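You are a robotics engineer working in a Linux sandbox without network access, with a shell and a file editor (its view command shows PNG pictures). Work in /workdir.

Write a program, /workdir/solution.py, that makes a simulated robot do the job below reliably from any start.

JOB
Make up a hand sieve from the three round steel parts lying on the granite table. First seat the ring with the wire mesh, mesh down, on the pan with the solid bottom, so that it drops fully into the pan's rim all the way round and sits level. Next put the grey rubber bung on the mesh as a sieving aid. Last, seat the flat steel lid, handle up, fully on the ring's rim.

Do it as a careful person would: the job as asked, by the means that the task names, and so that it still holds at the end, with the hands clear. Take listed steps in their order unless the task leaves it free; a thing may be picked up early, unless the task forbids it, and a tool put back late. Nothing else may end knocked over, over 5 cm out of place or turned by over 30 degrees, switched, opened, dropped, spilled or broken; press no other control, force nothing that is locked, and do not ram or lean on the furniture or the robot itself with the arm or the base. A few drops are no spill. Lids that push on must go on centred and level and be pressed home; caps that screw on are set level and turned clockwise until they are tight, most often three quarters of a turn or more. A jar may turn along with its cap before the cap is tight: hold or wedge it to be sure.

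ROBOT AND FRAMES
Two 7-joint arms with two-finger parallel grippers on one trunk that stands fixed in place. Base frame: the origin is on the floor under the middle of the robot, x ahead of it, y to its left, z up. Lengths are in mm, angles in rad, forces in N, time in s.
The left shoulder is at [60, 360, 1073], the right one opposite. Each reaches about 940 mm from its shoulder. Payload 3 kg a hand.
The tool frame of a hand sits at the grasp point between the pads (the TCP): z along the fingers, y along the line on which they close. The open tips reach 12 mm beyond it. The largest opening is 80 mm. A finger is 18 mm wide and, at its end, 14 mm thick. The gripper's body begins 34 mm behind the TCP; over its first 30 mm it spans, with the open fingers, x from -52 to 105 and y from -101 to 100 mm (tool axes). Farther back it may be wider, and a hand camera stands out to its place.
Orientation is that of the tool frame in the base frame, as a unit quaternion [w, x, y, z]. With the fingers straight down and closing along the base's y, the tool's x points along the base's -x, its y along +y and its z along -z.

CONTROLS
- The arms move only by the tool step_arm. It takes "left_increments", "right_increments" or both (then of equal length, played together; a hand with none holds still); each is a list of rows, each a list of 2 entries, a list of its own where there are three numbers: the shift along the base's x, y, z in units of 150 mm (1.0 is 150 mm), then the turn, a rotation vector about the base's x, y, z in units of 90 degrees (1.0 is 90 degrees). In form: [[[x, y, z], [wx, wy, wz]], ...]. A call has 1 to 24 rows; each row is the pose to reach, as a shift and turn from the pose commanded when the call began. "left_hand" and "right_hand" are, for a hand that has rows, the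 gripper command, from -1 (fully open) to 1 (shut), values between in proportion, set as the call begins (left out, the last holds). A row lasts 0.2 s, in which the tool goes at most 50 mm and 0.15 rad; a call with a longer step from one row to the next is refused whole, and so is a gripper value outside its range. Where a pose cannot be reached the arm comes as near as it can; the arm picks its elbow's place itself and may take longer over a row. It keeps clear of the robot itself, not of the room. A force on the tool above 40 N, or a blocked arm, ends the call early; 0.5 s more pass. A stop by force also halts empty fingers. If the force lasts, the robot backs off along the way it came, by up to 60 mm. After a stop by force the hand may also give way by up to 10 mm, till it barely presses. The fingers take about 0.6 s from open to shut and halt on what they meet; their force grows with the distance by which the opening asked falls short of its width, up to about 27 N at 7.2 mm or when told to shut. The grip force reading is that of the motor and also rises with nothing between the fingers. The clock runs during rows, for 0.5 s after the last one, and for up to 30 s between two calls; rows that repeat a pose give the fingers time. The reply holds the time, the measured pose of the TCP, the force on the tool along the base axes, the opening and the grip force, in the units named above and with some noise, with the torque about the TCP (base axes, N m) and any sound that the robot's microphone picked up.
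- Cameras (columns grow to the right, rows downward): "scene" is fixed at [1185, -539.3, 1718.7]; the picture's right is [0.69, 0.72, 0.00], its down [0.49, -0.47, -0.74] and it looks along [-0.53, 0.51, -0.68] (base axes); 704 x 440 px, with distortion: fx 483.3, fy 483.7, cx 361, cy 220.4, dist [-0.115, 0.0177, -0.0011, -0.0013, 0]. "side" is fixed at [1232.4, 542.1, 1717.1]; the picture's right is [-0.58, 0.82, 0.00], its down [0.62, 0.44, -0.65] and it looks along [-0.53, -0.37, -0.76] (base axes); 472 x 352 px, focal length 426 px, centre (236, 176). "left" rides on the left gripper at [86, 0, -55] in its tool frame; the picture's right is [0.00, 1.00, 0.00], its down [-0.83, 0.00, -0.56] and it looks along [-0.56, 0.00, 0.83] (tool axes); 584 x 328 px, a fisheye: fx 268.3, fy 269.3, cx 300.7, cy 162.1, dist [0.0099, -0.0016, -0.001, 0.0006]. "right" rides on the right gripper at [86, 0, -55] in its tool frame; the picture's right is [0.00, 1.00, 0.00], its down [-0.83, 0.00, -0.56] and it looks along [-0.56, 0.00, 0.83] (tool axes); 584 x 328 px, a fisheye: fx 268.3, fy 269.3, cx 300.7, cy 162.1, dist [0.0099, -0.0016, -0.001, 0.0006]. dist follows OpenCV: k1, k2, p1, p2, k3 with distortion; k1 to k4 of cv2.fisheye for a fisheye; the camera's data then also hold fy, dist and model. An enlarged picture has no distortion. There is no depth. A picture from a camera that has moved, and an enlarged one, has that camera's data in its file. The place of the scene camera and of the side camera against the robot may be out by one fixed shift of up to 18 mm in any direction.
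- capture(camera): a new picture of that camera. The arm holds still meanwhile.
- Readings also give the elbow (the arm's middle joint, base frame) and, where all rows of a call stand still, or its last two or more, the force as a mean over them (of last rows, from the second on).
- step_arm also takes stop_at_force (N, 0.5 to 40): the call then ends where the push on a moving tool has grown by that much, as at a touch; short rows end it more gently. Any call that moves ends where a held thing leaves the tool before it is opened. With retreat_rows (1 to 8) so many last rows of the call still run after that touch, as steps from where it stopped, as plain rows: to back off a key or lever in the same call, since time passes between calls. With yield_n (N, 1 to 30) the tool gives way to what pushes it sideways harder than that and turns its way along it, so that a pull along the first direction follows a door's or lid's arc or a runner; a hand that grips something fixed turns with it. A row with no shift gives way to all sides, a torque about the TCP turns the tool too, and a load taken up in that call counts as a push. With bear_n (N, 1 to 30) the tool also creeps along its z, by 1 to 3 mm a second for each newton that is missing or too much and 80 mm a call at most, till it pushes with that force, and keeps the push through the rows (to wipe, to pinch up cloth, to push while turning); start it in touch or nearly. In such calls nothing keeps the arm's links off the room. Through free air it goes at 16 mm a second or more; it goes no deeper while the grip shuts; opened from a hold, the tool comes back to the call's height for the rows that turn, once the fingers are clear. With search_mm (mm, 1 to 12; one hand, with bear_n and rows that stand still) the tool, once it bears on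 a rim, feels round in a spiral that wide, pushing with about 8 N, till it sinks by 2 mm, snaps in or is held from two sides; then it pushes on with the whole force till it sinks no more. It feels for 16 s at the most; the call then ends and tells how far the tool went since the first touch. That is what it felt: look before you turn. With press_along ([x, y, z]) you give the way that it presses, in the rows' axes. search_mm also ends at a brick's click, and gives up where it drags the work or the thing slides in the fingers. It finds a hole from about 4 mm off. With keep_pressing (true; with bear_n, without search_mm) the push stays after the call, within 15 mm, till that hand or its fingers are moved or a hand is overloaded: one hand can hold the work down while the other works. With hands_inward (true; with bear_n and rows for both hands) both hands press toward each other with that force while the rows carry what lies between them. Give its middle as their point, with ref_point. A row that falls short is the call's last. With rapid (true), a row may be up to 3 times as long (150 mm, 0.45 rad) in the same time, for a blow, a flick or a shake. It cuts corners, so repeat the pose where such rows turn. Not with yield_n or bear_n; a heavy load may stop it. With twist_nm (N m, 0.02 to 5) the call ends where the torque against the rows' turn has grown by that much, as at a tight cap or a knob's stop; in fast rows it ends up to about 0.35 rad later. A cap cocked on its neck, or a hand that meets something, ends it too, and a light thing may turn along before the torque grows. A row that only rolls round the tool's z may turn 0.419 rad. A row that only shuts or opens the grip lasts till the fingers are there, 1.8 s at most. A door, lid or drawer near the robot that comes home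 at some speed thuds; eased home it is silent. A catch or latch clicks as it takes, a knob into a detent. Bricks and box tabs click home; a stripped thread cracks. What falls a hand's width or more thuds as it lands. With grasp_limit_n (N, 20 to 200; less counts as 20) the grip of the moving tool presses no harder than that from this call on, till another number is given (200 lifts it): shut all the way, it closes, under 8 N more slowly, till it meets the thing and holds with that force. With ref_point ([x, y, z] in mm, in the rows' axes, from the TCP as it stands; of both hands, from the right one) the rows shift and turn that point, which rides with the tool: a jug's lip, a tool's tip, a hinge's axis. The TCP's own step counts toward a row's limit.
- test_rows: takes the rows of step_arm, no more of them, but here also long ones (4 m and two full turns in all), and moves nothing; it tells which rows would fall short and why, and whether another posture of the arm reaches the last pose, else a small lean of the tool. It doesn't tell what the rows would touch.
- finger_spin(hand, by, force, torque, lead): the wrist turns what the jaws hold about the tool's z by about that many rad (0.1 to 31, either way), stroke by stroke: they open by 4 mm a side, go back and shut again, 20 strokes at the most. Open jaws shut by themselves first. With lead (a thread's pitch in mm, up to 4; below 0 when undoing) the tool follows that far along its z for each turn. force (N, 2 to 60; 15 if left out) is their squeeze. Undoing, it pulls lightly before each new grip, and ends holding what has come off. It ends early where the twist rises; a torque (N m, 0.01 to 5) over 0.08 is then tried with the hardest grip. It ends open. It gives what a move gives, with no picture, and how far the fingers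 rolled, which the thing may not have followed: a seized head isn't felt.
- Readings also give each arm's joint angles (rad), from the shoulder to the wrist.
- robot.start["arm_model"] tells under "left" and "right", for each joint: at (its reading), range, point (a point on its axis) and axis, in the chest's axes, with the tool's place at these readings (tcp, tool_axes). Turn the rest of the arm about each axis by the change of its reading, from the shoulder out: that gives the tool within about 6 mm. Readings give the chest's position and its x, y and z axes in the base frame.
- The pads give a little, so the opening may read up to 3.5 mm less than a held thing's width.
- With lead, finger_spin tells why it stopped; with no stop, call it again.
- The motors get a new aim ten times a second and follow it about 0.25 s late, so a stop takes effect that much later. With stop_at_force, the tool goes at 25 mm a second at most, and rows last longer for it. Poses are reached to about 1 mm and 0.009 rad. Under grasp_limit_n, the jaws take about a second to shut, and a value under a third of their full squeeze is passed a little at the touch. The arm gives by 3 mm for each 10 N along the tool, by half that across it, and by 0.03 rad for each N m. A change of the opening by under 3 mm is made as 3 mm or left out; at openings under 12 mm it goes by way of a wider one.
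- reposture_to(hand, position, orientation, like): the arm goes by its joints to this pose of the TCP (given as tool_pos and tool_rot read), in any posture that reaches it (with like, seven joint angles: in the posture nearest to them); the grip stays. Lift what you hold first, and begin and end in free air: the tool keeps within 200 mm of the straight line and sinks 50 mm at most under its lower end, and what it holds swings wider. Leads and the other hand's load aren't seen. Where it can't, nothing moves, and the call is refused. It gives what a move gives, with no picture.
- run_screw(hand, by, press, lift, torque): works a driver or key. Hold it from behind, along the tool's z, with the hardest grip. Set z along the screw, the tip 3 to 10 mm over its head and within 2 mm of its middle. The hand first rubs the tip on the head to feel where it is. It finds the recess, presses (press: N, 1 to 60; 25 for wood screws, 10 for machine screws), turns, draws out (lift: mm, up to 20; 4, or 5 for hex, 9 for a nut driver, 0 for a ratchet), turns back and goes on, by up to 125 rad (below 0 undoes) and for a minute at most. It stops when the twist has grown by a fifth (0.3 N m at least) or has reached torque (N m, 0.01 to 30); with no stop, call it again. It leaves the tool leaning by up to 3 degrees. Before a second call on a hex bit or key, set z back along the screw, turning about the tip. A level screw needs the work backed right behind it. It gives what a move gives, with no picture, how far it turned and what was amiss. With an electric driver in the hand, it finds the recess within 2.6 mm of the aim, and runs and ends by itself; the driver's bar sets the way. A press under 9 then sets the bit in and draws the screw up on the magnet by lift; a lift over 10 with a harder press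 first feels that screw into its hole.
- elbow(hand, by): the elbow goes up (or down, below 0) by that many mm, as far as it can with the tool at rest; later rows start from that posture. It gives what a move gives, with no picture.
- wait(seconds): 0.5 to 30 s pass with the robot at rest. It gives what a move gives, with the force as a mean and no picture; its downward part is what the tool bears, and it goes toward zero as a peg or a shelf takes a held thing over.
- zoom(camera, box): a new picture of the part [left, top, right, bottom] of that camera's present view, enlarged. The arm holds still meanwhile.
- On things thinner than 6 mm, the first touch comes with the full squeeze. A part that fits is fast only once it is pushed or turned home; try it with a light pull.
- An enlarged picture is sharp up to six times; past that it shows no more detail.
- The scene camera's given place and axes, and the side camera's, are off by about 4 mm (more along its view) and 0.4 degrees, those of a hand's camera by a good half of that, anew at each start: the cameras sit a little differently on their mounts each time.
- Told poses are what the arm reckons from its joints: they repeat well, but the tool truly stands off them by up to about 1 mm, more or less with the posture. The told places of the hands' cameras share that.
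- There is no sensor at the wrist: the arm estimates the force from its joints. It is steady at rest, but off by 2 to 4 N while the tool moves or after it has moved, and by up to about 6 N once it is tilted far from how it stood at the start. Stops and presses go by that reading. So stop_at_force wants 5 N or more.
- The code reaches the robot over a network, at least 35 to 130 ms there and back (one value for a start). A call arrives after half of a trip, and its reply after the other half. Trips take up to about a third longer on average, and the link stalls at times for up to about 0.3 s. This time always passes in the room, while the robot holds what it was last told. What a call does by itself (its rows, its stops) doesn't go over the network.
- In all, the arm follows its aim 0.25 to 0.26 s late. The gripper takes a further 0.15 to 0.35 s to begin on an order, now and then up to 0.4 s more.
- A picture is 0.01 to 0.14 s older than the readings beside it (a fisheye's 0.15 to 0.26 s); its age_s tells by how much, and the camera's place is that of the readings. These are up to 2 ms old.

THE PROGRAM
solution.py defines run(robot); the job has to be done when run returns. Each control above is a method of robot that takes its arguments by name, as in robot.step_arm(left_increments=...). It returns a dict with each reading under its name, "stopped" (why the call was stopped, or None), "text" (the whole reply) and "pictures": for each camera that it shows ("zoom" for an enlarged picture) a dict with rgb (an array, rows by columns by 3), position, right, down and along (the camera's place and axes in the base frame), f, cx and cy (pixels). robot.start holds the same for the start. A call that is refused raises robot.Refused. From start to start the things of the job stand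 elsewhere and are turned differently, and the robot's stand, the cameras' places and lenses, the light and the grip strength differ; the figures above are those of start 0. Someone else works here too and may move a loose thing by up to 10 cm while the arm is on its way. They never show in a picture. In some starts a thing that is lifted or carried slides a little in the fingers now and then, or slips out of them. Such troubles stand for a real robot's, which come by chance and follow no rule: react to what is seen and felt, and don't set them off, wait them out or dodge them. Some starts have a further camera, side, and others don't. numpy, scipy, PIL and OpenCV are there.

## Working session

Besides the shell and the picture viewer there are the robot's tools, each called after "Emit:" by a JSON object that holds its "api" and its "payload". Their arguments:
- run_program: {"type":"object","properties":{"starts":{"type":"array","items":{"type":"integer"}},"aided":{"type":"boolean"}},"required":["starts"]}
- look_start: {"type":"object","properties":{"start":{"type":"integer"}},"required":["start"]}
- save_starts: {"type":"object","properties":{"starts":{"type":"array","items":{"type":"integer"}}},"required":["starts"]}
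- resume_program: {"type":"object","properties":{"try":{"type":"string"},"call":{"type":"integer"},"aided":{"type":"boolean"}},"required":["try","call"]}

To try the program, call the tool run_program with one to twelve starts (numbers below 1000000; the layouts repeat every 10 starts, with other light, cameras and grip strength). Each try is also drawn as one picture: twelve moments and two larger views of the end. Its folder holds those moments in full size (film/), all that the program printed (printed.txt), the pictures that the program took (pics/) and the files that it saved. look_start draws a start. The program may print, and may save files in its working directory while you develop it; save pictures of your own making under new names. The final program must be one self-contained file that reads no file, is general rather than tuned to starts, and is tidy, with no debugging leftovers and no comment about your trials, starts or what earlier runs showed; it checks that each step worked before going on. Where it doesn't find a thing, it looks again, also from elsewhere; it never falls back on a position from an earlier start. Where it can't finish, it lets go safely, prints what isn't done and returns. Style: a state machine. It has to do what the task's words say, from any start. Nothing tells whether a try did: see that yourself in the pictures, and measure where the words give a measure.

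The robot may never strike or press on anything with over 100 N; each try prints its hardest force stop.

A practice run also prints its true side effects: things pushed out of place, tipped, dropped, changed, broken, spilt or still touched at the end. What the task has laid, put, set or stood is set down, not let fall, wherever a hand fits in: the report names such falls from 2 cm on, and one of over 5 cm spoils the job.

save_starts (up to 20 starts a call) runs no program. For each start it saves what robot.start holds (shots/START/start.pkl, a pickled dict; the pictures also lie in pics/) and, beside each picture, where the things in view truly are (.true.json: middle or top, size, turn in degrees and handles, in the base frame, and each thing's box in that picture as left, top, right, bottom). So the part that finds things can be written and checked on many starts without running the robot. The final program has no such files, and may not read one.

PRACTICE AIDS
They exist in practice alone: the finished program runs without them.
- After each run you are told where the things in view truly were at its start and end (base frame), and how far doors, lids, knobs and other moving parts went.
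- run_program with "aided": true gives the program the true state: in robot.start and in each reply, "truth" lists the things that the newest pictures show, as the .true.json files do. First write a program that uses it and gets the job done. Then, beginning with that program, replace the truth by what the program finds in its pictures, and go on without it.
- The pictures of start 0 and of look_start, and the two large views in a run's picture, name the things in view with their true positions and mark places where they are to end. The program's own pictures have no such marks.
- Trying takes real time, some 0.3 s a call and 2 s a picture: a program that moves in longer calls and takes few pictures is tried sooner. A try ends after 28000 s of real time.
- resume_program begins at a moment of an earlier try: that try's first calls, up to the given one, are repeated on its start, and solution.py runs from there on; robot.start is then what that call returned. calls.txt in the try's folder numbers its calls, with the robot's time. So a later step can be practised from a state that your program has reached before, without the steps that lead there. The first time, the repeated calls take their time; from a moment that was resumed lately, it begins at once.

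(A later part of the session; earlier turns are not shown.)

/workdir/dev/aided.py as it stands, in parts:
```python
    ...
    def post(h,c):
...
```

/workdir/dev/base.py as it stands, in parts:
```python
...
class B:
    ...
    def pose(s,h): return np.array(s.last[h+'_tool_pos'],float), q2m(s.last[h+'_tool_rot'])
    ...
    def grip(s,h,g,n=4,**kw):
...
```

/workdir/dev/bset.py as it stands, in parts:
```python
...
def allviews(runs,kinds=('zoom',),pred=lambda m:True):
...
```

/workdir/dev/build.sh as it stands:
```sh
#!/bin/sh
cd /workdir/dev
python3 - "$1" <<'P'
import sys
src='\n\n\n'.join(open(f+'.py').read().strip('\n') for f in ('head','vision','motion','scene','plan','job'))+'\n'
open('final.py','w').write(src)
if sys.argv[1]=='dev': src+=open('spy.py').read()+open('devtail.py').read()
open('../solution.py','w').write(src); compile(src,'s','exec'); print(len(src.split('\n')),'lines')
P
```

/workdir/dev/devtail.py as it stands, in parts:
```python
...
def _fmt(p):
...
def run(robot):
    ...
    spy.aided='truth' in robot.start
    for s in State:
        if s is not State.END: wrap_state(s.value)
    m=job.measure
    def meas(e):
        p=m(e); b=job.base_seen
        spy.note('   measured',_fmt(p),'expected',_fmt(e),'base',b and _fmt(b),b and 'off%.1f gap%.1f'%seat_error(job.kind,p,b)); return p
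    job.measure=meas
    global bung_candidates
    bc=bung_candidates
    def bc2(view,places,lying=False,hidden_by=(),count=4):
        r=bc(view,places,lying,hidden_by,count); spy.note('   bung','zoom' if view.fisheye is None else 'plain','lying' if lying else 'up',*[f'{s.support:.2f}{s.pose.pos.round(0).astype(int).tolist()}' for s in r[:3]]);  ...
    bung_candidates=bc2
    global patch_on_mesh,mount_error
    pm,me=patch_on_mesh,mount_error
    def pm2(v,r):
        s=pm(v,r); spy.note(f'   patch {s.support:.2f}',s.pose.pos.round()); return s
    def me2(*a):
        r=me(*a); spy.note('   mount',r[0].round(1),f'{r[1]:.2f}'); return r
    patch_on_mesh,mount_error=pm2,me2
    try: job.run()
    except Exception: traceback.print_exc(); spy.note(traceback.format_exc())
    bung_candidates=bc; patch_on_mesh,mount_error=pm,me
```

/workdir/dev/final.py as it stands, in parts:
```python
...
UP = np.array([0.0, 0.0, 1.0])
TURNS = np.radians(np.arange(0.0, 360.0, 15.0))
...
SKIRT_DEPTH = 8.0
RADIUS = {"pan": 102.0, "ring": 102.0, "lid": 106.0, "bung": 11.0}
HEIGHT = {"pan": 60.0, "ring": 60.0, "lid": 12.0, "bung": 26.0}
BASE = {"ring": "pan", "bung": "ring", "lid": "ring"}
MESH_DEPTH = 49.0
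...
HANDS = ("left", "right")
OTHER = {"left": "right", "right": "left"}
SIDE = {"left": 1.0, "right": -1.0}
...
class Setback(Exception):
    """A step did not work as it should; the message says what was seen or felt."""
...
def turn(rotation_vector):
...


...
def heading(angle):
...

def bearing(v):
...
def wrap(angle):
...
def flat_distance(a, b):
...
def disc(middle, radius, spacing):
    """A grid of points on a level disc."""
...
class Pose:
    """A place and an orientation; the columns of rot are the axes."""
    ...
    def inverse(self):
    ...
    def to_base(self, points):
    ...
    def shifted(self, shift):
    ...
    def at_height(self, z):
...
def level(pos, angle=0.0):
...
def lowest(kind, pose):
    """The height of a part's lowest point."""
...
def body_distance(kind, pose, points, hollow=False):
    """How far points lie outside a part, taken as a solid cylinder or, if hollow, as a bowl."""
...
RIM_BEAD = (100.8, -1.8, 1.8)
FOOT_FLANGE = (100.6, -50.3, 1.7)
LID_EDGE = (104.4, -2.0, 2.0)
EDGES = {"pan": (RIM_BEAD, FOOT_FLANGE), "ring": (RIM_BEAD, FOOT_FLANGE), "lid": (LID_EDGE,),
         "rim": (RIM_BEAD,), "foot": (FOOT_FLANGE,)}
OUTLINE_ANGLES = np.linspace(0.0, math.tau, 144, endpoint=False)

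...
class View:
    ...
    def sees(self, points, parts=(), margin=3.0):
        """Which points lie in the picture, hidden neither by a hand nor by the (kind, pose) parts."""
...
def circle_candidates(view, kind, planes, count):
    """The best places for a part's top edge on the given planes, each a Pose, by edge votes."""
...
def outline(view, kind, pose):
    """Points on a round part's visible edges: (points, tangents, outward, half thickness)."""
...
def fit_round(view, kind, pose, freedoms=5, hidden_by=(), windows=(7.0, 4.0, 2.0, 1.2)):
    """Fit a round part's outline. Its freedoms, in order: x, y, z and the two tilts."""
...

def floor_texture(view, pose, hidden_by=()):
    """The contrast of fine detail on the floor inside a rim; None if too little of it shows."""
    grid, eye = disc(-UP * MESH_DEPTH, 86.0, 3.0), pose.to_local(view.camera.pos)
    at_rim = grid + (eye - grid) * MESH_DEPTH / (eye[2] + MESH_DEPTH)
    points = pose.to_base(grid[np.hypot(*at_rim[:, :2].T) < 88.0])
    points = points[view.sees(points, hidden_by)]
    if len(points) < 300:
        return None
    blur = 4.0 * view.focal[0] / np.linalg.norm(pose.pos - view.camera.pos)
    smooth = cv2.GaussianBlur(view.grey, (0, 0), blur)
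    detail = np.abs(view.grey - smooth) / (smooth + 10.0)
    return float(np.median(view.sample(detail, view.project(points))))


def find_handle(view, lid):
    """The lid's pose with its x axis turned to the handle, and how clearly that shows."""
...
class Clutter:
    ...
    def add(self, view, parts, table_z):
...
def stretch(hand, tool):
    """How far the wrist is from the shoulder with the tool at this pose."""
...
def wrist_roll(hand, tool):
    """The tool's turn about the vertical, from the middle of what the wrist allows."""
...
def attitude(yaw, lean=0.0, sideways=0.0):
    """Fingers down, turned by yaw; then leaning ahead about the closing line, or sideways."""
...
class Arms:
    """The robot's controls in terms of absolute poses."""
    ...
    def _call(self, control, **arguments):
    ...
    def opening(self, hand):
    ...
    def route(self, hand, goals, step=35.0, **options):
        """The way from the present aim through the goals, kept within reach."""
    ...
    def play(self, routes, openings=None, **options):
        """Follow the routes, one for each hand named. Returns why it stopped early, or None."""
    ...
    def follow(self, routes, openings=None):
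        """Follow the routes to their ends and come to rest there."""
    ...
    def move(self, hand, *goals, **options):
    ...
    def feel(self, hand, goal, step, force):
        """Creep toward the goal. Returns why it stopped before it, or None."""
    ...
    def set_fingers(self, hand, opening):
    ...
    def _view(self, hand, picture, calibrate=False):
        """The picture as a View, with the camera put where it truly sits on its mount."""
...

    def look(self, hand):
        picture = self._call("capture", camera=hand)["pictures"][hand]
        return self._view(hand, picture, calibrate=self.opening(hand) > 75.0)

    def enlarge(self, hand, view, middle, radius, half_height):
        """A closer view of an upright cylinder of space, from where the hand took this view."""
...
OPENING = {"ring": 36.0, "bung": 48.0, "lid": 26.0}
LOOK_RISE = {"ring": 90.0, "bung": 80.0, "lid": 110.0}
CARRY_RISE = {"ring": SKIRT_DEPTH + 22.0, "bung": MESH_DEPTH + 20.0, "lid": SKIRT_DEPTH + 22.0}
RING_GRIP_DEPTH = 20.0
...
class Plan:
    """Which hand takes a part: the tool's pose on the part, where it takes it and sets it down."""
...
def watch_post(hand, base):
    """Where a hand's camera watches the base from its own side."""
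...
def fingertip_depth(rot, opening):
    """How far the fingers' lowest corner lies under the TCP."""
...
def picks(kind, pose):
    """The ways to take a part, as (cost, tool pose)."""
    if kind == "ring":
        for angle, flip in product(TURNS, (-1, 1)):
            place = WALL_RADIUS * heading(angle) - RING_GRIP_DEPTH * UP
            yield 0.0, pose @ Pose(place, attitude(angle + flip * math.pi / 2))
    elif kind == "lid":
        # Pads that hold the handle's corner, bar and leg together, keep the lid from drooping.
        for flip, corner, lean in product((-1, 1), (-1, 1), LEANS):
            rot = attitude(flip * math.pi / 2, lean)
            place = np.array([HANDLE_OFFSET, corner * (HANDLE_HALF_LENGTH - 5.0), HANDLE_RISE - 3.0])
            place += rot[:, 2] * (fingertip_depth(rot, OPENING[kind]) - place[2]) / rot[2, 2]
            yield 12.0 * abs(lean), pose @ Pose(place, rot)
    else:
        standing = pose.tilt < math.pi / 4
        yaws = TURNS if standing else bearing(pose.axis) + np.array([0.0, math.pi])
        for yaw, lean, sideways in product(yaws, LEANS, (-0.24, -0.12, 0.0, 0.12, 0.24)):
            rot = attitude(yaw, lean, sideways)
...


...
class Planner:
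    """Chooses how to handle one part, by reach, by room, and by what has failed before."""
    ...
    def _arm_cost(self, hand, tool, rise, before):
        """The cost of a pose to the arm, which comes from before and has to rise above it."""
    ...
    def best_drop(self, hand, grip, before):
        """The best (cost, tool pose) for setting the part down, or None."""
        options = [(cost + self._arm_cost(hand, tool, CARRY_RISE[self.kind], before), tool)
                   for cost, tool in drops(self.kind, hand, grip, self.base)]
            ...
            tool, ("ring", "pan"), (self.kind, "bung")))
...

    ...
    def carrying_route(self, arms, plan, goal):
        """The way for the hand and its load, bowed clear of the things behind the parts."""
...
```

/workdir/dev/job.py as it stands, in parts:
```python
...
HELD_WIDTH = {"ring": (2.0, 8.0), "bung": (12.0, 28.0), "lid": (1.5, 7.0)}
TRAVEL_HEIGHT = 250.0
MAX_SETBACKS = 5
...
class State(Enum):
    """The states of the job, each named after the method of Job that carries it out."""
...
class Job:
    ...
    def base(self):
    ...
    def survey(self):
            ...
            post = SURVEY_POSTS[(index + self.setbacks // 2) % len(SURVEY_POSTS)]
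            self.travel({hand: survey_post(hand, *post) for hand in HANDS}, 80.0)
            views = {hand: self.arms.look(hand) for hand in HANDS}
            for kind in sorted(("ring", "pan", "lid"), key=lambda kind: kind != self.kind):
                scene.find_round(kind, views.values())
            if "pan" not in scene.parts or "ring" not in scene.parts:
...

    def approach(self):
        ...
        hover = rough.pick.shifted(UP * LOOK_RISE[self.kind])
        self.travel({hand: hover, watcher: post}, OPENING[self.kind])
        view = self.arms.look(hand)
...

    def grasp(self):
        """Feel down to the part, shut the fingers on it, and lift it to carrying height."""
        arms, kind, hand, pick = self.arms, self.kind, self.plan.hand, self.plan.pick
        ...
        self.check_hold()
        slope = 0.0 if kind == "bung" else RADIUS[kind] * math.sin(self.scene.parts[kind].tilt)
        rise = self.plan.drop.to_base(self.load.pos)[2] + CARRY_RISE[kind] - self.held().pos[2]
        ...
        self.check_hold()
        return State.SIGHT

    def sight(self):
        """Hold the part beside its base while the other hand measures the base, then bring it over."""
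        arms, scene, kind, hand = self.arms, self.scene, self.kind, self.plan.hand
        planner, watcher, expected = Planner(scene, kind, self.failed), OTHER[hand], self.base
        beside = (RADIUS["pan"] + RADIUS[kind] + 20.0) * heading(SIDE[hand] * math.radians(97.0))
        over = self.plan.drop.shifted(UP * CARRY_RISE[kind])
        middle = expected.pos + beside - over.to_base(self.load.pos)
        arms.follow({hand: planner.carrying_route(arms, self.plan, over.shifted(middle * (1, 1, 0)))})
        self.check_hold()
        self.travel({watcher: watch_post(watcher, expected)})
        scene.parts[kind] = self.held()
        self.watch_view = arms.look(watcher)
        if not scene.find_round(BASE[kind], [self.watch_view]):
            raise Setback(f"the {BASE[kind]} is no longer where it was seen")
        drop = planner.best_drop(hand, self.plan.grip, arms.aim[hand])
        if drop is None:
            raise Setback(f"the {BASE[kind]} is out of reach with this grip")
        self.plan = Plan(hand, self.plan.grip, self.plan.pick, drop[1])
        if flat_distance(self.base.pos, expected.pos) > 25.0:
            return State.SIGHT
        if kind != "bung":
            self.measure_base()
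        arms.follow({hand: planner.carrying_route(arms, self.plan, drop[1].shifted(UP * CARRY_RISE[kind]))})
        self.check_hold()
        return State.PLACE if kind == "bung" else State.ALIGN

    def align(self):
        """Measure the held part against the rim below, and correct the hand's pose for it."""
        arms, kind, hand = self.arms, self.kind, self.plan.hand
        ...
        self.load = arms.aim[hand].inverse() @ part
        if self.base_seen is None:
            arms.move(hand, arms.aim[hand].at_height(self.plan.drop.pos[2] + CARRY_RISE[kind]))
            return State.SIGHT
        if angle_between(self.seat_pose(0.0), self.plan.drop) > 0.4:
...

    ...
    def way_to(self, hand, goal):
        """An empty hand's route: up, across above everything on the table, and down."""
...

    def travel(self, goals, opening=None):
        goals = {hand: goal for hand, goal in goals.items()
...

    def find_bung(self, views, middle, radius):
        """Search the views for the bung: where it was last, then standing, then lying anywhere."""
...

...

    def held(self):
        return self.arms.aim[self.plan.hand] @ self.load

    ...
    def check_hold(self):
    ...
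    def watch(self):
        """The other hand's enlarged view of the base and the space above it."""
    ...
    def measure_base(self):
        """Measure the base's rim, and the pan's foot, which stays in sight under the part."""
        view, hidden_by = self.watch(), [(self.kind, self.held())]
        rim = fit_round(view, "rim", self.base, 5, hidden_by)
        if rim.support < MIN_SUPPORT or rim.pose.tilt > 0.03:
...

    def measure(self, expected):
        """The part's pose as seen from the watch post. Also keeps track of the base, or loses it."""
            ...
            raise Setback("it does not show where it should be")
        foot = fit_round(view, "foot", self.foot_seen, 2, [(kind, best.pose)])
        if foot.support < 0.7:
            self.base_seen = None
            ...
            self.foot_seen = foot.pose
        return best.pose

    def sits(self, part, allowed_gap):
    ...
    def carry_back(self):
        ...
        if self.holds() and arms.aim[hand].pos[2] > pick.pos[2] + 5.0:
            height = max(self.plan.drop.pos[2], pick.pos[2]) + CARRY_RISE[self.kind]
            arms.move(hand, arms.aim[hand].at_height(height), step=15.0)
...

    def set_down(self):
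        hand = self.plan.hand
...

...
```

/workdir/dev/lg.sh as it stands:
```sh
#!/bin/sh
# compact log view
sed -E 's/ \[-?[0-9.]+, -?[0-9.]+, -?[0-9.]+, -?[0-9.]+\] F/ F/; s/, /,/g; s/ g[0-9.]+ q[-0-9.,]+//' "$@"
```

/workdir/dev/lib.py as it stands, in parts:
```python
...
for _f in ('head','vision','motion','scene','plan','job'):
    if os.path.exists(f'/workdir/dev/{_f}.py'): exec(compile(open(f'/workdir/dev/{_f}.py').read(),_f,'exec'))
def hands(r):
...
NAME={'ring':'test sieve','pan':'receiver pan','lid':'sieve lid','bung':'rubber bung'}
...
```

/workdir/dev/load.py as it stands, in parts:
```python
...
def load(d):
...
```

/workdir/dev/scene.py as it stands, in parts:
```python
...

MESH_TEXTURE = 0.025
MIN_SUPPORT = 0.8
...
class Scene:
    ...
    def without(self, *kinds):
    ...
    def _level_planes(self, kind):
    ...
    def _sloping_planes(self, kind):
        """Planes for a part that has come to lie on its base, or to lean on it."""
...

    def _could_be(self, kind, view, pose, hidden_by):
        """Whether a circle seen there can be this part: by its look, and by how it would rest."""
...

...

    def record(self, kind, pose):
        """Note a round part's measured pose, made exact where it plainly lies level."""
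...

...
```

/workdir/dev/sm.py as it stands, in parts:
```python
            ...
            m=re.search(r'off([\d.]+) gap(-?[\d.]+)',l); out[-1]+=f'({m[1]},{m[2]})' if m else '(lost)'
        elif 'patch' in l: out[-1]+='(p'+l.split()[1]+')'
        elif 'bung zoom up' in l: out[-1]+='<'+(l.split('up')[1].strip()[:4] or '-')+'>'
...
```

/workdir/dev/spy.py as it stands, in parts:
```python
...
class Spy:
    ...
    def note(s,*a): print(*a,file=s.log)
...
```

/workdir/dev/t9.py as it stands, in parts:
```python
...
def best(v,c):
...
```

View /workdir/v/d5.png

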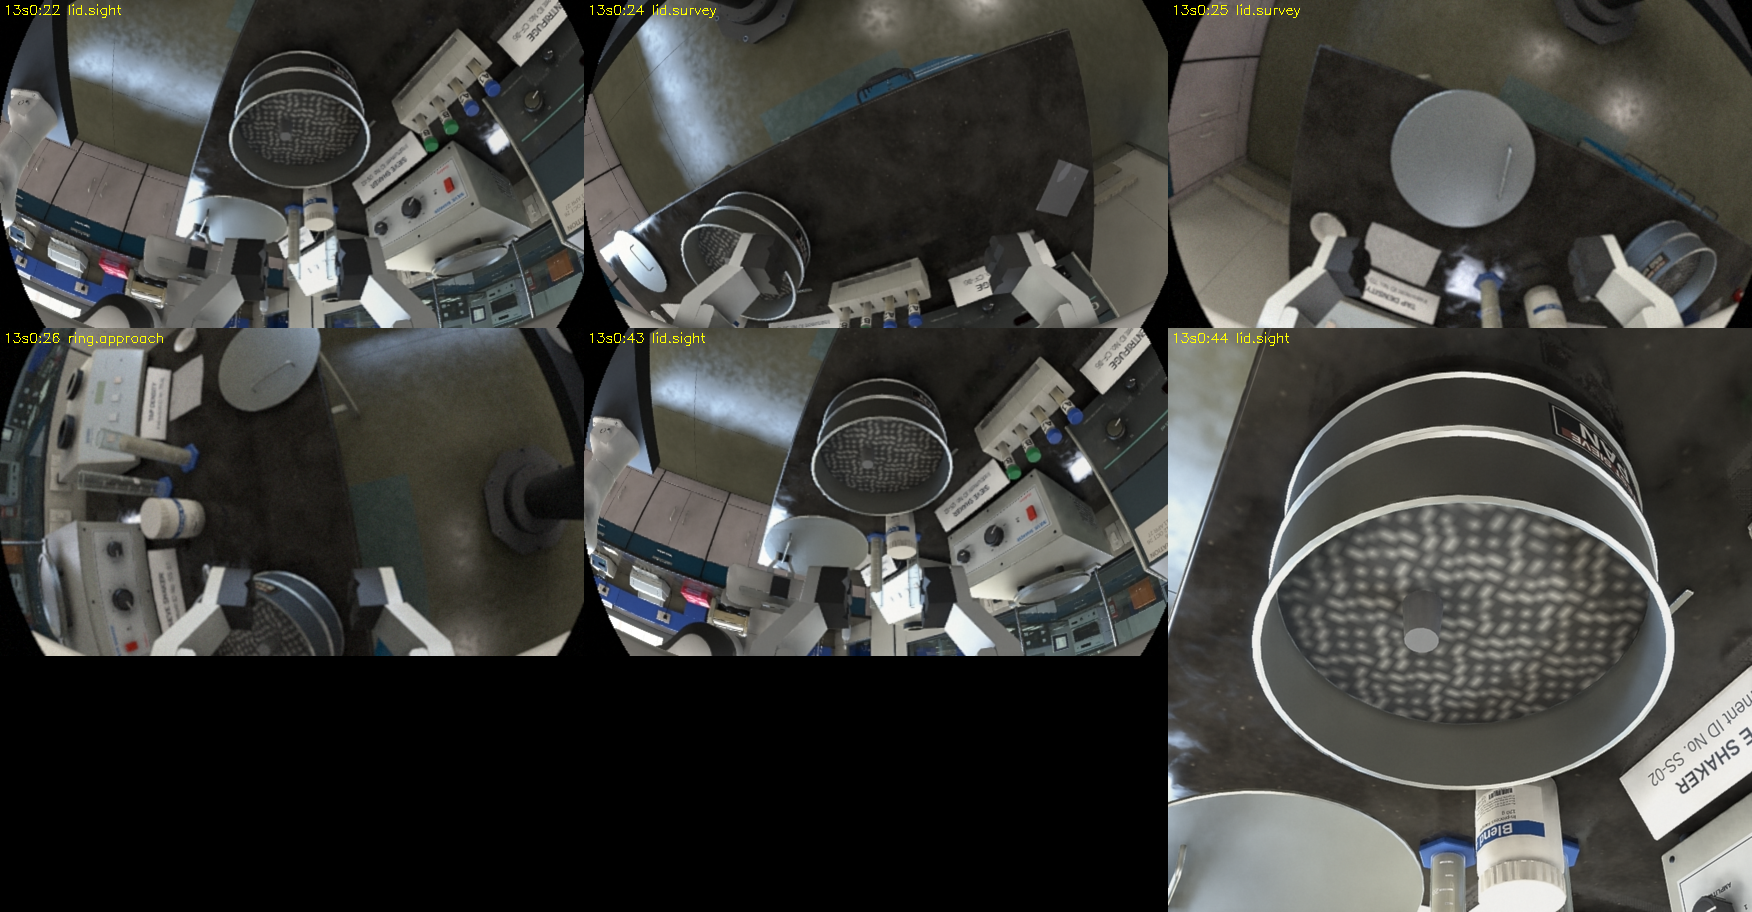

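```bash
cd /workdir/dev && cat > e6.py <<'E'
def run(robot):
    spy=Spy(robot); A=Arms(spy); T=spy.truth; Z=870.; h='right'
    def lidpose():
        spy.capture(camera='scene'); t=T['sieve lid']; c=np.array(t['centre'])
        return t,level([c[0],c[1],882.],bearing(np.array(t['handles'][0])-c))
    A.play({h:A.route(h,[Pose(np.array([650,-330,1100.]),attitude(0))])},{h:26})
    for along,lean in ((33.5,0),(0,0),(33.5,.15),(33.5,-.15),(33.5,.3),(0,.15),(0,.3),(36,0),(31,0)):
        t,lid=lidpose(); best=None
        for flip,corner in product((-1,1),(-1,1)):
            for sg in (-1,1):
                rot=attitude(flip*math.pi/2,sg*abs(lean))
                if lean and np.sign(-rot[1,2]*corner)!=np.sign(lean): continue
                place=np.array([60,corner*along,16.]); place+=rot[:,2]*(fingertip_depth(rot,26)-place[2])/rot[2,2]
                p=lid@Pose(place,rot); c=abs(wrist_roll(h,p))+max(0,stretch(h,p.shifted(UP*130))-690)
                if best is None or c<best[0]: best=(c,p)
        p=best[1]
        try:
            A.move(h,p.shifted(UP*80),p.shifted(UP*10)); A.feel(h,p.shifted(-UP*7),1.2,6); A.set_fingers(h,0); z=A.aim[h].pos[2]
            A.move(h,p.shifted(UP*134),step=15); t1=lidpose()[0]
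            q=Pose(p.pos+[-60,150,134],turn(UP*0.8*-np.sign(wrist_roll(h,p)))@p.rot)
            for k in range(2): A.move(h,q,p.shifted(UP*134),step=25)
            t2=lidpose()[0]
            print(along,lean,'z%.1f'%z,'lift',t1['tilt'],t1['centre'][2],'carry',t2['tilt'],t2['centre'][2],'w',A.opening(h),A.reading[h+'_gripper_force'])
            A.move(h,p.shifted(UP*40)); A.feel(h,p.shifted(-UP*5),4,7)
        except Setback as e: print(along,lean,e)
        A.set_fingers(h,26); A.move(h,A.aim[h].shifted(UP*100))
E
cat final.py spy.py e6.py > ../solution.py
```

```text
(no output)
```

Emit:
{"api": "run_program", "payload": {"starts": [6,0], "aided": true}}

```text
start 6: the program ran to its end; ended at 267 s after 118 calls; force stops 0; side effects: none; picture: runs/014_start6/film.png
truly, at the start (base frame, mm): test sieve middle [740.0, 274.0, 900.0], turned 90.0 degrees; pan sieve rim top [758.0, 41.0, 922.0], turned 160.0 degrees; rubber bung middle [847.0, -120.0, 883.0], turned -18.0 degrees; sieve lid middle [739.0, -317.0, 886.0], turned -24.0 degrees; 850 micron sieve rim top [740.0, 274.0, 922.0], turned 6.0 degrees; receiver pan middle [758.0, 41.0, 900.0], turned -180.0 degrees; centrifuge tube middle [945.0, 281.0, 934.0], turned -98.0 degrees; centrifuge tube middle [945.0, 323.0, 934.0], turned -93.0 degrees; centrifuge tube middle [945.0, 239.0, 934.0], turned -92.0 degrees; screw cap middle [938.0, -120.0, 965.0], turned -97.0 degrees; centrifuge tube middle [945.0, 197.0, 934.0], turned -87.0 degrees
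truly, at the end (base frame, mm): test sieve middle [740.0, 274.0, 900.0], turned 90.0 degrees; pan sieve rim top [758.0, 41.0, 922.0], turned 160.0 degrees; rubber bung middle [847.0, -120.0, 883.0], turned -18.0 degrees; sieve lid middle [748.0, -311.0, 886.0], turned -24.0 degrees; 850 micron sieve rim top [740.0, 274.0, 922.0], turned 6.0 degrees; lint free wipe middle [941.0, -414.0, 871.0], its own corners [[995.0, -349.0, 871.0], [897.0, -349.0, 871.0], [889.0, -477.0, 872.0], [987.0, -478.0, 871.0]], 100% lying open; measuring cylinder middle [935.0, -240.0, 970.0], turned -86.0 degrees; weighing boat middle [935.0, -550.0, 880.0], turned 46.0 degrees; tent sign middle [1034.0, -404.0, 896.0], turned -94.0 degrees; screw cap middle [938.0, -120.0, 965.0], turned -97.0 degrees; sample jar middle [938.0, -120.0, 920.0], turned -97.0 degrees; measuring cylinder middle [1020.0, -195.0, 970.0], turned -95.0 degrees; tapped density tester ten taps button middle [1126.0, -390.0, 956.0], slid to -0.0 (shut 0.0, open 2.0); tapped density tester on button middle [1126.0, -335.0, 956.0], slid to -0.0 (shut 0.0, open 2.0); tapped density tester long run button middle [1126.0, -445.0, 956.0], slid to -0.0 (shut 0.0, open 2.0); tapped density tester stop button middle [1126.0, -500.0, 956.0], slid to -0.0 (shut 0.0, open 2.0)
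truly, parts that move: tapped density tester ten taps button slides from 0 (shut) to 2 (open) mm: -0 at the start, -0 to -0 on the way, -0 at the end; tapped density tester on button slides from 0 (shut) to 2 (open) mm: -0 at the start, -0 to -0 on the way, -0 at the end; tapped density tester long run button slides from 0 (shut) to 2 (open) mm: -0 at the start, -0 to -0 on the way, -0 at the end; tapped density tester stop button slides from 0 (shut) to 2 (open) mm: -0 at the start, -0 to -0 on the way, -0 at the end
33.5 0 z894.0 lift 1 1019.0 carry 1 1019.0 w 4.0 24.6
0 0 z894.3 lift 0 1020.0 carry 0 1020.0 w 3.4 25.0
33.5 0.15 z895.4 lift 1 1019.0 carry 2 1017.0 w 4.0 24.9
33.5 -0.15 z895.5 lift 1 1019.0 carry 1 1018.0 w 3.8 25.0
33.5 0.3 z896.4 lift 1 1018.0 carry 4 1015.0 w 4.0 25.0
0 0.15 z895.4 lift 1 1018.0 carry 3 1016.0 w 3.4 24.8
0 0.3 z896.4 lift 1 1019.0 carry 1 1017.0 w 3.6 25.1
36 0 z894.4 lift 0 1019.0 carry 1 1019.0 w 4.0 25.1
31 0 z894.4 lift 2 1017.0 carry 5 1014.0 w 3.6 25.0

start 0: the program ran to its end; ended at 259 s after 114 calls; force stops 0; side effects: sieve lid on the floor; picture: runs/014_start0/film.png
truly, at the start (base frame, mm): test sieve middle [724.0, 441.0, 900.0], turned 1.0 degrees; pan sieve rim top [777.0, 91.0, 922.0], turned 143.0 degrees; rubber bung middle [673.0, -115.0, 883.0], turned -97.0 degrees; sieve lid middle [728.0, -375.0, 886.0], turned -168.0 degrees; 850 micron sieve rim top [724.0, 441.0, 922.0], turned -83.0 degrees; receiver pan middle [777.0, 91.0, 900.0], turned 163.0 degrees; screw cap middle [938.0, -120.0, 965.0], turned -97.0 degrees; sample jar middle [938.0, -120.0, 920.0], turned -97.0 degrees; measuring cylinder middle [935.0, -240.0, 970.0], turned -86.0 degrees; lab spoon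 middle [920.0, 45.0, 872.0], turned -92.0 degrees
truly, at the end (base frame, mm): test sieve middle [724.0, 441.0, 900.0], turned 1.0 degrees; pan sieve rim top [777.0, 91.0, 922.0], turned 143.0 degrees; rubber bung middle [673.0, -115.0, 883.0], turned -97.0 degrees; sieve lid middle [515.0, -312.0, 8.0], turned -38.0 degrees; 850 micron sieve rim top [724.0, 441.0, 922.0], turned -83.0 degrees; measuring cylinder middle [935.0, -240.0, 970.0], turned -86.0 degrees; screw cap middle [938.0, -120.0, 965.0], turned -97.0 degrees; receiver pan middle [777.0, 91.0, 900.0], turned 163.0 degrees; sample jar middle [938.0, -120.0, 920.0], turned -97.0 degrees
truly, parts that move: tapped density tester on button slides from 0 (shut) to 2 (open) mm: -0 at the start, -0 to -0 on the way, -0 at the end; tapped density tester ten taps button slides from 0 (shut) to 2 (open) mm: -0 at the start, -0 to -0 on the way, -0 at the end
33.5 0 z894.3 lift 0 1019.0 carry 5 1013.0 w 3.8 27.1
0 0 z894.1 lift 5 1014.0 carry 9 1009.0 w 3.2 27.4
33.5 0.15 stopped in row 7 (right hand): the held thing left the tool; the commanded pose is now the measured one
33.5 -0.15 z888.2 lift 173 8.0 carry 173 8.0 w 0.0 20.4
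33.5 0.3 z889.1 lift 173 8.0 carry 173 8.0 w 0.0 21.4
0 0.15 z888.2 lift 173 8.0 carry 173 8.0 w 0.0 21.3
0 0.3 z889.1 lift 173 8.0 carry 173 8.0 w 0.0 21.2
36 0 z887.0 lift 173 8.0 carry 173 8.0 w 0.0 20.9
31 0 z887.0 lift 173 8.0 carry 173 8.0 w 0.0 20.9
```

```bash
cd /workdir && sh dev/lg.sh runs/014_start0/log.txt | sed 's/sieve[[(][^ ]* //; s/bung[[(][^ ]* //; s/pan[[(][^ ]*//' | cut -c1-150 | sed -n 1,50p; python3 dev/pics.py d6.png 4 480 14s0:2,5,6,7
```

```text
#1 t2.8 right n11 [649.7,-330.0,1100.1] F[0.3,1.4,0.2] w25.5 
#2 capture scene pic0  lid[728,-375,886]t0
#3 t6.1 right n13 [682.3,-323.6,904.0] F[0.8,-0.4,1.6] w25.5 
#4 t8.8 right n15 [681.8,-323.7,894.3] F[0.3,-0.2,1.1] w25.5 stopped in row 11 (right hand): the force on the tool changed by as much as was asked; th
#5 t10.6 right n4 [681.8,-323.7,894.5] F[0.7,-0.4,0.7] w3.8 
#6 t13.8 right n13 [682.8,-323.6,1027.7] F[-0.6,0.2,-1.6] w3.8 
#7 capture scene pic1  lid[729,-375,1019]t0 
#8 t18.7 right n21 [683.0,-324.3,1027.9] F[0.0,0.8,-1.6] w3.8 
#9 t23.4 right n21 [683.0,-323.8,1028.1] F[-0.8,2.9,-3.3] w3.8 
#10 capture scene pic2  lid[729,-374,1013]t5 
#11 t25.5 right n7 [682.5,-322.9,933.5] F[1.5,1.3,-2.5] w3.8 
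#12 t28.5 right n12 [683.2,-323.4,897.6] F[-0.4,-0.9,1.3] w3.8 stopped in row 12 (right hand): the force on the tool changed by as much as was asked; 
#13 t30.3 right n4 [683.2,-323.4,897.6] F[-0.5,-0.5,1.5] w25.8 
#14 t32.2 right n7 [682.7,-323.3,997.5] F[0.3,1.5,2.2] w25.8 
#15 capture scene pic3  lid[730,-374,886]t0 
#16 t34.5 right n8 [715.6,-315.9,904.0] F[-0.7,0.2,1.2] w25.8 
#17 t37.6 right n15 [715.6,-315.9,894.1] F[-0.4,0.4,2.3] w25.8 stopped in row 13 (right hand): the force on the tool changed by as much as was asked; 
#18 t39.6 right n4 [715.7,-315.9,894.5] F[0.3,0.6,3.0] w3.5 
#19 t42.8 right n13 [715.9,-315.7,1027.9] F[0.9,0.6,-2.0] w3.2 
#20 capture scene pic4  lid[731,-372,1014]t5 
#21 t47.7 right n21 [715.7,-315.9,1027.4] F[0.7,-0.2,-2.2] w3.2 
#22 t52.5 right n21 [716.2,-315.5,1028.5] F[0.1,-0.3,-1.2] w3.2 
#23 capture scene pic5  lid[731,-371,1009]t9 
#24 t54.6 right n7 [716.0,-315.2,933.8] F[0.6,-0.9,-0.2] w3.2 
#25 t57.6 right n12 [716.5,-315.2,896.8] F[0.4,1.4,1.0] w3.2 stopped in row 12 (right hand): the force on the tool changed by as much as was asked; th
#26 t59.6 right n4 [715.8,-315.8,896.4] F[0.3,1.7,1.8] w26.4 
#27 t61.6 right n7 [715.7,-316.0,996.5] F[0.1,1.4,1.5] w26.4 
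#28 capture scene pic6  lid[731,-373,886]t0 
#29 t63.9 right n8 [684.7,-323.0,905.4] F[-0.2,0.7,0.1] w26.4 
#30 t67.2 right n15 [684.5,-323.2,895.2] F[1.6,2.2,-0.7] w26.4 stopped in row 13 (right hand): the force on the tool changed by as much as was asked; 
#31 t68.9 right n4 [684.6,-323.2,895.4] F[2.1,1.9,-0.7] w3.8 
#32 t72.1 right n13 [684.7,-321.6,1028.9] F[-0.3,1.5,-3.0] w3.8 
#33 capture scene pic7  lid[731,-372,1019]t0 
#34 t74.2 right n21 [644.3,-222.4,1029.0] F[-2.5,0.0,1.2] w0.0 stopped in row 7 (right hand): the held thing left the tool; the commanded pose is now 
#35 t76.0 right n4 [644.4,-222.3,1029.0] F[-2.4,0.1,1.2] w26.1  heard: thud
#36 t77.9 right n7 [644.1,-222.2,1129.4] F[-0.1,1.7,1.6] w26.1 
#37 capture scene pic8  lid[515,-312,8]t173 
#38 t83.2 right n23 [525.9,-243.7,905.2] F[-0.3,2.4,1.8] w26.1 
#39 t86.8 right n15 [525.8,-243.5,888.4] F[0.8,0.7,1.1] w26.1 
#40 t88.6 right n4 [525.8,-243.5,888.3] F[0.8,0.6,1.0] w0.0 
#41 t92.0 right n14 [525.9,-244.0,1029.3] F[0.6,0.2,0.7] w0.0 
#42 capture scene pic9  lid[515,-312,8]t173 
#43 t96.9 right n21 [525.5,-243.9,1028.9] F[0.0,1.3,-0.3] w0.0 
#44 t101.7 right n21 [525.9,-243.7,1028.8] F[-0.1,1.2,1.2] w0.0 
#45 capture scene pic10  lid[515,-312,8]t173 
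#46 t103.8 right n7 [526.4,-243.7,935.3] F[0.4,0.0,0.8] w0.0 
#47 t106.8 right n12 [525.6,-244.2,890.1] F[0.5,-0.1,2.2] w0.0 
#48 t108.5 right n4 [525.7,-244.2,890.1] F[0.5,-0.2,2.1] w26.1 
#49 t110.5 right n7 [525.5,-243.6,990.6] F[-2.7,-1.9,-0.1] w26.1 
#50 capture scene pic11  lid[515,-312,8]t173 
```

View /workdir/v/d6.png

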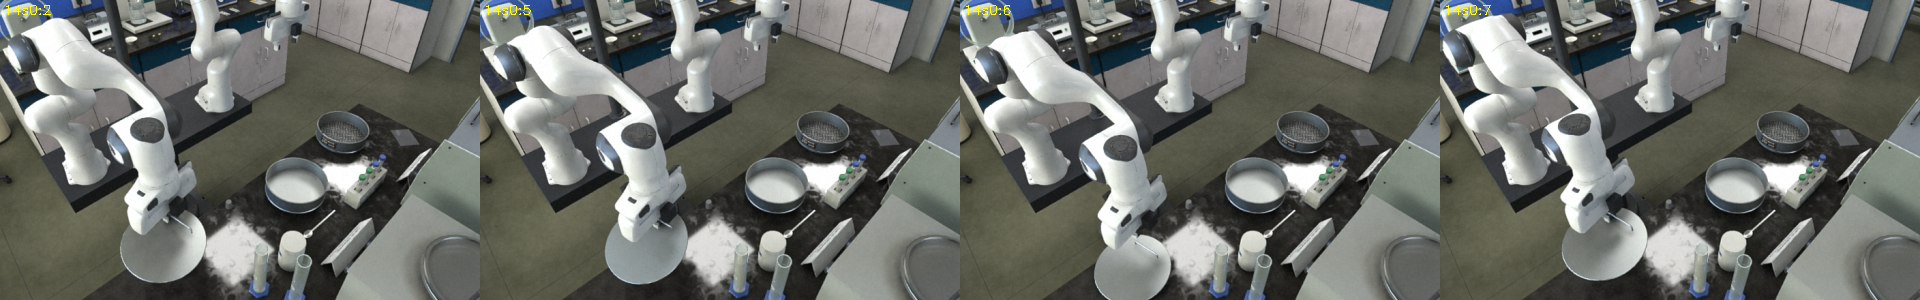

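```bash
cd /workdir/dev && cat > t10.py <<'E'
# visible share and support of true parts in all plain views
from bset import *
def tp(t,k):
    c=np.array(t[NAME[k]]['centre']); return level(c+UP*(-4 if k=='lid' else 30))
G={}; seen=set()
for d,i,m,v in allviews([9,10,11,12,13],kinds=('capture',)):
    key=(d,m['tag'],m['cam'],tuple((v.camera.pos/15).round()))
    if key in seen: continue
    seen.add(key)
    P={k:tp(m['truth'],k) for k in ('pan','ring','lid') if NAME[k] in m['truth'] and m['truth'][NAME[k]]['tilt']<1.5}
    kind,state=m['tag'].split('.')
    for k,p in P.items():
        if k=='pan' and 'ring' in P and flat_distance(p.pos,P['ring'].pos)<50: continue
        if state=='approach' and k!=kind or state=='sight' and k!=BASE[kind] or state=='verify': continue
        hid=[(q,x) for q,x in P.items() if q!=k and q!=BASE.get(k)]
        share=v.sees(outline(v,k,p)[0][:144],hid,margin=2.).mean()
        name=k if not(k=='ring' and p.pos[2]>970) else 'stack'
        r=[share]
        for e in (k,'rim' if k!='lid' else k):
            f=fit_round(v,e,p,5,hid); r+=[f.support,np.linalg.norm(f.pose.pos-p.pos)]
        tx=floor_texture(v,p,hid); r.append(-1 if tx is None else tx)
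        G.setdefault((name,state),[]).append(r)
np.set_printoptions(precision=3,suppress=True,linewidth=150)
for k in sorted(G):
    a=np.array(G[k]); b=a[a[:,0]>0.4]
    print(k,len(a),len(b),'shares',np.percentile(a[:,0],[0,25,50,100]).round(2),'full sup',np.percentile(b[:,1],[0,10,50]).round(2),'err',np.percentile(b[:,2],[50,100]).round(1),'rim sup',np.percentile(b[:,3],[0,10,50]).round(2),'err',np.percentile(b[:,4],[50,100]).round(1),'tex',(b[:,5]<0).sum(),np.percentile(b[b[:,5]>=0,5],[0,100]))
E
python3 t10.py
```

```text
('lid', 'approach') 9 9 shares [0.71 0.9  0.91 0.91] full sup [0.92 0.92 1.  ] err [1.2 2.4] rim sup [0.92 0.92 1.  ] err [1.2 2.4] tex 0 [0.003 0.007]
('lid', 'survey') 76 76 shares [0.42 1.   1.   1.  ] full sup [0.43 0.89 1.  ] err [ 3.  23.1] rim sup [0.43 0.89 1.  ] err [ 3.  23.1] tex 0 [0.001 0.035]
('pan', 'sight') 13 13 shares [1. 1. 1. 1.] full sup [0.97 0.97 0.99] err [2.9 3.9] rim sup [0.95 0.98 1.  ] err [2.3 3.7] tex 0 [0.004 0.009]
('pan', 'survey') 29 29 shares [0.53 0.81 0.83 1.  ] full sup [0.93 0.97 0.99] err [2.5 4.4] rim sup [0.91 0.97 0.99] err [2.8 6.7] tex 1 [0.003 0.008]
('ring', 'approach') 19 19 shares [0.78 0.79 0.81 0.84] full sup [0.96 0.97 0.99] err [1.7 2.1] rim sup [0.96 0.97 0.99] err [1.7 2.1] tex 0 [0.12  0.137]
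('ring', 'survey') 33 33 shares [0.42 0.6  0.85 1.  ] full sup [0.75 0.89 0.99] err [ 3.  13.9] rim sup [0.83 0.88 0.99] err [ 2.5 10.6] tex 0 [0.017 0.111]
('stack', 'approach') 2 1 shares [0.15 0.23 0.32 0.49] full sup [0.87 0.87 0.87] err [5.1 5.1] rim sup [0.93 0.93 0.93] err [2.6 2.6] tex 0 [0.135 0.135]
('stack', 'sight') 18 18 shares [1. 1. 1. 1.] full sup [0.73 0.74 0.85] err [1.7 2.9] rim sup [0.92 0.94 0.98] err [1.7 3.3] tex 0 [0.065 0.096]
('stack', 'survey') 43 43 shares [0.45 0.61 0.76 1.  ] full sup [0.72 0.78 0.91] err [ 2.5 17.7] rim sup [0.75 0.92 0.98] err [ 2.8 13.4] tex 2 [0.025 0.11 ]
```

```bash
cd /workdir/dev && cat > ed.py <<'E'
class Ed:
    def __init__(s,p): s.p='/workdir/dev/'+p+'.py'; s.s=open(s.p).read()
    def __enter__(s): return s
    def __exit__(s,t,*a):
        if t is None: open(s.p,'w').write(s.s)
    def rep(s,a,b):
        assert s.s.count(a)==1,(s.s.count(a),a); s.s=s.s.replace(a,b)
    def between(s,a,b,new):
        i=s.s.index(a); j=s.s.index(b,i+1); s.s=s.s[:i]+new+s.s[j:]
E
python3 - <<'E'
from ed import Ed
with Ed('vision') as e:
    e.between('EDGES = {"pan"','OUTLINE_ANGLES =','''EDGES = {"pan": (RIM_BEAD, FOOT_FLANGE), "foot": (FOOT_FLANGE,), "ring": (RIM_BEAD,), "lid": (LID_EDGE,)}
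''')
    e.rep('def floor_texture(','''def refit_swung(view, kind, pose, pivot):
    """Fit a round part that may have swung about a pivot, given in its own frame."""
    best = fit_round(view, kind, pose)
    for tilt in 0.06, 0.13, 0.2, 0.28, 0.36:
        if best.support < 0.9:
            swings = [turn(tilt * heading(angle)) for angle in TURNS[::2 if tilt < 0.15 else 1]]
            fits = [fit_round(view, kind, pose @ Pose(pivot - rot @ pivot, rot)) for rot in swings]
            best = max([best] + fits, key=lambda sighting: sighting.support)
    return best


def floor_texture(''')
with Ed('plan') as e:
    e.rep('CARRY_RISE = {"ring": SKIRT_DEPTH + 22.0, "bung": MESH_DEPTH + 20.0, "lid": SKIRT_DEPTH + 22.0}','CARRY_RISE = {"ring": SKIRT_DEPTH + 35.0, "bung": MESH_DEPTH + 25.0, "lid": SKIRT_DEPTH + 35.0}')
    e.rep('HANDLE_HALF_LENGTH - 5.0','HANDLE_HALF_LENGTH - 3.0')
    e.rep('self._arm_cost(hand, tool, CARRY_RISE[self.kind], before)','self._arm_cost(hand, tool, CARRY_RISE[self.kind] - 15.0, before)')
with Ed('scene') as e:
    e.rep('MESH_TEXTURE = 0.025','MESH_TEXTURE = 0.02')
    e.between('    def _could_be','    def record','''    def _could_rest(self, kind, pose):
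        """Whether a part can lie like this: level on the table, or propped up by another."""
        clear = lowest(kind, pose) - self.table_z
        if self.heights and clear < -18.0 or pose.tilt > 0.9:
            return False
        underside = pose.to_base(disc(-UP * HEIGHT[kind], RADIUS[kind], 8.0))
        gap = min((body_distance(name, other, underside).min() for name, other in self.without(kind, "bung")),
                  default=math.inf)
        on_table = pose.tilt < 0.25 and (clear < 18.0 or not self.heights)
        return gap > -25.0 and (on_table or gap < 15.0)

    def _looks_like(self, kind, view, pose, hidden_by):
        """Whether enough of a circle shows, and has mesh inside if and only if it is the ring."""
        if view.sees(pose.to_base(RADIUS[kind] * heading(TURNS)), hidden_by).mean() < 0.4:
            return False
        texture = floor_texture(view, pose, hidden_by)
        if texture is None:
            return kind in self.parts and flat_distance(pose.pos, self.parts[kind].pos) < 15.0
        return (texture > MESH_TEXTURE) == (kind == "ring")

    def find_round(self, kind, views, fallen=False):
        """Look for the pan, the ring or the lid, level or, if it may have fallen, also tilted."""
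        hidden_by = [part for part in self.without(kind, "bung") if part[0] != BASE.get(kind)]
        known = [self.parts[kind]] if kind in self.parts else []
        for planes, count in (self._level_planes(kind), 6), (self._sloping_planes(kind) * fallen, 2):
            found = []
            for view in views:
                for seed in known + circle_candidates(view, kind, planes, count)[:30]:
                    fit = fit_round(view, kind, seed, 3 if kind == "pan" else 5, hidden_by)
                    if (fit.support >= MIN_SUPPORT and self._could_rest(kind, fit.pose)
                            and self._looks_like(kind, view, fit.pose, hidden_by)):
                        distance = np.linalg.norm(fit.pose.pos - view.camera.pos)
                        found.append((fit.support - distance / 2000.0, fit.pose, view))
            if found:
                _, pose, view = max(found, key=lambda item: item[0])
                self.record(kind, find_handle(view, pose).pose if kind == "lid" else pose)
                return True
        return False

''')
with Ed('motion') as e:
    e.rep('''    def look(self, hand):
        picture = self._call("capture", camera=hand)["pictures"][hand]
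        return self._view(hand, picture, calibrate=self.opening(hand) > 75.0)''','''    def look(self, hand, calibrate=False):
        return self._view(hand, self._call("capture", camera=hand)["pictures"][hand], calibrate)''')
with Ed('job') as e:
    e.rep('''for hand in HANDS}, 80.0)
            views = {hand: self.arms.look(hand) for hand in HANDS}''','''for hand in HANDS}, dict.fromkeys(HANDS, WIDE_OPEN))
            views = {hand: self.arms.look(hand, calibrate=True) for hand in HANDS}''')
    e.rep('scene.find_round(kind, views.values())','scene.find_round(kind, views.values(), fallen=kind == self.kind and self.setbacks > 0)')
    e.rep('TRAVEL_HEIGHT = 250.0','WIDE_OPEN = 80.0\nTRAVEL_HEIGHT = 250.0')
    e.rep('self.travel({hand: hover, watcher: post}, OPENING[self.kind])','self.travel({hand: hover, watcher: post}, {hand: OPENING[self.kind], watcher: WIDE_OPEN})')
    e.between('    def travel(','    def find_bung','''    def travel(self, goals, openings=None):
        routes = {hand: self.way_to(hand, goal) for hand, goal in goals.items()
                  if openings or np.linalg.norm(goal.pos - self.arms.aim[hand].pos) > 20.0}
        if routes:
            self.arms.follow(routes, openings)

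''')
    e.between('    def sight(','    def align(','''    def sight(self):
        """Hold the part beside its base while the other hand measures both, then bring it over."""
        arms, scene, kind, hand = self.arms, self.scene, self.kind, self.plan.hand
        planner, watcher, expected = Planner(scene, kind, self.failed), OTHER[hand], self.base
        over = self.plan.drop.shifted(UP * CARRY_RISE[kind])
        side = SIDE[hand] * math.pi / 2
        way = side + np.clip(wrap(bearing(self.plan.pick.to_base(self.load.pos) - expected.pos) - side), -0.3, 0.3)
        beside = expected.pos + (RADIUS["pan"] + RADIUS[kind] + 25.0) * heading(way)
        shift = (beside - over.to_base(self.load.pos)) * (1, 1, 0)
        self.carry(over.shifted(shift))
        self.travel({watcher: watch_post(watcher, expected)})
        scene.parts[kind] = self.held()
        self.watch_view = arms.look(watcher)
        if not scene.find_round(BASE[kind], [self.watch_view]):
            raise Setback(f"the {BASE[kind]} is no longer where it was seen")
        drop = planner.best_drop(hand, self.plan.grip, arms.aim[hand])
        if drop is None:
            raise Setback(f"the {BASE[kind]} is out of reach with this grip")
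        self.plan = Plan(hand, self.plan.grip, self.plan.pick, drop[1])
        if flat_distance(self.base.pos, expected.pos) > 25.0:
            return State.SIGHT
        if kind != "bung":
            self.measure_base()
            self.measure_sag()
        self.carry(self.plan.drop.shifted(UP * CARRY_RISE[kind]))
        return State.PLACE if kind == "bung" else State.ALIGN

''')
    e.rep('''        view, hidden_by = self.watch(), [(self.kind, self.held())]
        rim = fit_round(view, "rim", self.base, 5, hidden_by)''','''        view, hidden_by = self.watch(), [(self.kind, self.held())]
        rim = fit_round(view, BASE[self.kind], self.base, 5, hidden_by)''')
    e.between('    def measure(self','        foot = fit_round','''    def measure_sag(self):
        """See how the part hangs in the fingers while it is still beside its base."""
        hand, part = self.plan.hand, self.held()
        view = self.arms.enlarge(OTHER[hand], self.watch_view, part.pos - UP * 20.0, 120.0, 45.0)
        self.load = self.arms.aim[hand].inverse() @ self.locate(view, part)

    def locate(self, view, expected):
        fit = refit_swung(view, self.kind, expected, self.plan.grip.pos)
        if fit.support < MIN_SUPPORT:
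            raise Setback("it does not show where it should be")
        return fit.pose

    def measure(self, expected):
        """The part's pose as seen from the watch post. Also keeps track of the base, or loses it."""
        view = self.watch()
        part = self.locate(view, expected)
''')
    e.rep('[(kind, best.pose)])\n        if foot','[(self.kind, part)])\n        if foot')
    e.rep('        return best.pose\n','        return part\n')
    e.rep('''    def held(self):''','''    def carry(self, goal):
        """Take the part to this tool pose, raised by as much as the part has sagged in the fingers."""
        hand, planner = self.plan.hand, Planner(self.scene, self.kind, [])
        sag = lowest(self.kind, goal @ self.plan.grip.inverse()) - lowest(self.kind, goal @ self.load)
        goal = goal.shifted(UP * max(0.0, sag - 8.0))
        if goal.pos[2] > self.arms.aim[hand].pos[2] + 5.0:
            self.arms.move(hand, self.arms.aim[hand].at_height(goal.pos[2]), step=18.0)
            self.check_hold()
        self.arms.follow({hand: planner.carrying_route(self.arms, self.plan, goal)})
        self.check_hold()

    def held(self):''')
    e.between('''        slope = 0.0 if kind''','        return State.SIGHT','')
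    e.rep('"""Feel down to the part, shut the fingers on it, and lift it to carrying height."""','"""Feel down to the part and shut the fingers on it."""')
    e.rep('''        if self.base_seen is None:
            arms.move(hand, arms.aim[hand].at_height(self.plan.drop.pos[2] + CARRY_RISE[kind]))
            return State.SIGHT''','''        if self.base_seen is None:
            return State.SIGHT''')
    e.between('''            height = max(self.plan.drop.pos[2], pick''','    def set_down','''            self.carry(pick.at_height(max(self.plan.drop.pos[2], pick.pos[2]) + CARRY_RISE[self.kind]))

''')
with Ed('devtail') as e:
    e.rep("    global bung_candidates\n","""    global refit_swung
    rs=refit_swung
    def rs2(v,k,p,pv):
        r=rs(v,k,p,pv)
        if spy.tag.endswith('sight') or r.support<.9: spy.note(f'   refit {r.support:.2f}',_fmt(r.pose),'from',_fmt(p))
        return r
    refit_swung=rs2
    global bung_candidates
""")
    e.rep("bung_candidates=bc; ","refit_swung=rs; bung_candidates=bc; ")
with Ed('sm') as e:
    e.rep("        elif 'patch' in l","        elif 'refit' in l: out[-1]+='<'+l.split()[1]+'|'+l.split('|')[1].split(')')[0]+'>'\n        elif 'patch' in l")
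E
grep -n "slope" job.py; sh build.sh dev
```

```text
1444 lines
```

```bash
cd /workdir/dev && python3 - <<'E'
from ed import Ed
with Ed('job') as e:
    e.rep('''        if goal.pos[2] > self.arms.aim[hand].pos[2] + 5.0:
            self.arms.move(hand, self.arms.aim[hand].at_height(goal.pos[2]), step=18.0)
''','''        rise = lowest(self.kind, goal @ self.load) - lowest(self.kind, self.held())
        if rise > 8.0:
            self.arms.move(hand, self.arms.aim[hand].shifted(UP * rise), step=18.0)
''')
with Ed('vision') as e:
    e.rep('''            swings = [turn(tilt * heading(angle)) for angle in TURNS[::2 if tilt < 0.15 else 1]]
''','''            swings = [turn(tilt * axis) for axis in (UP, -UP, *heading(TURNS[::2 if tilt < 0.15 else 1]))]
''')
E
sh build.sh dev
```

```text
1445 lines
```

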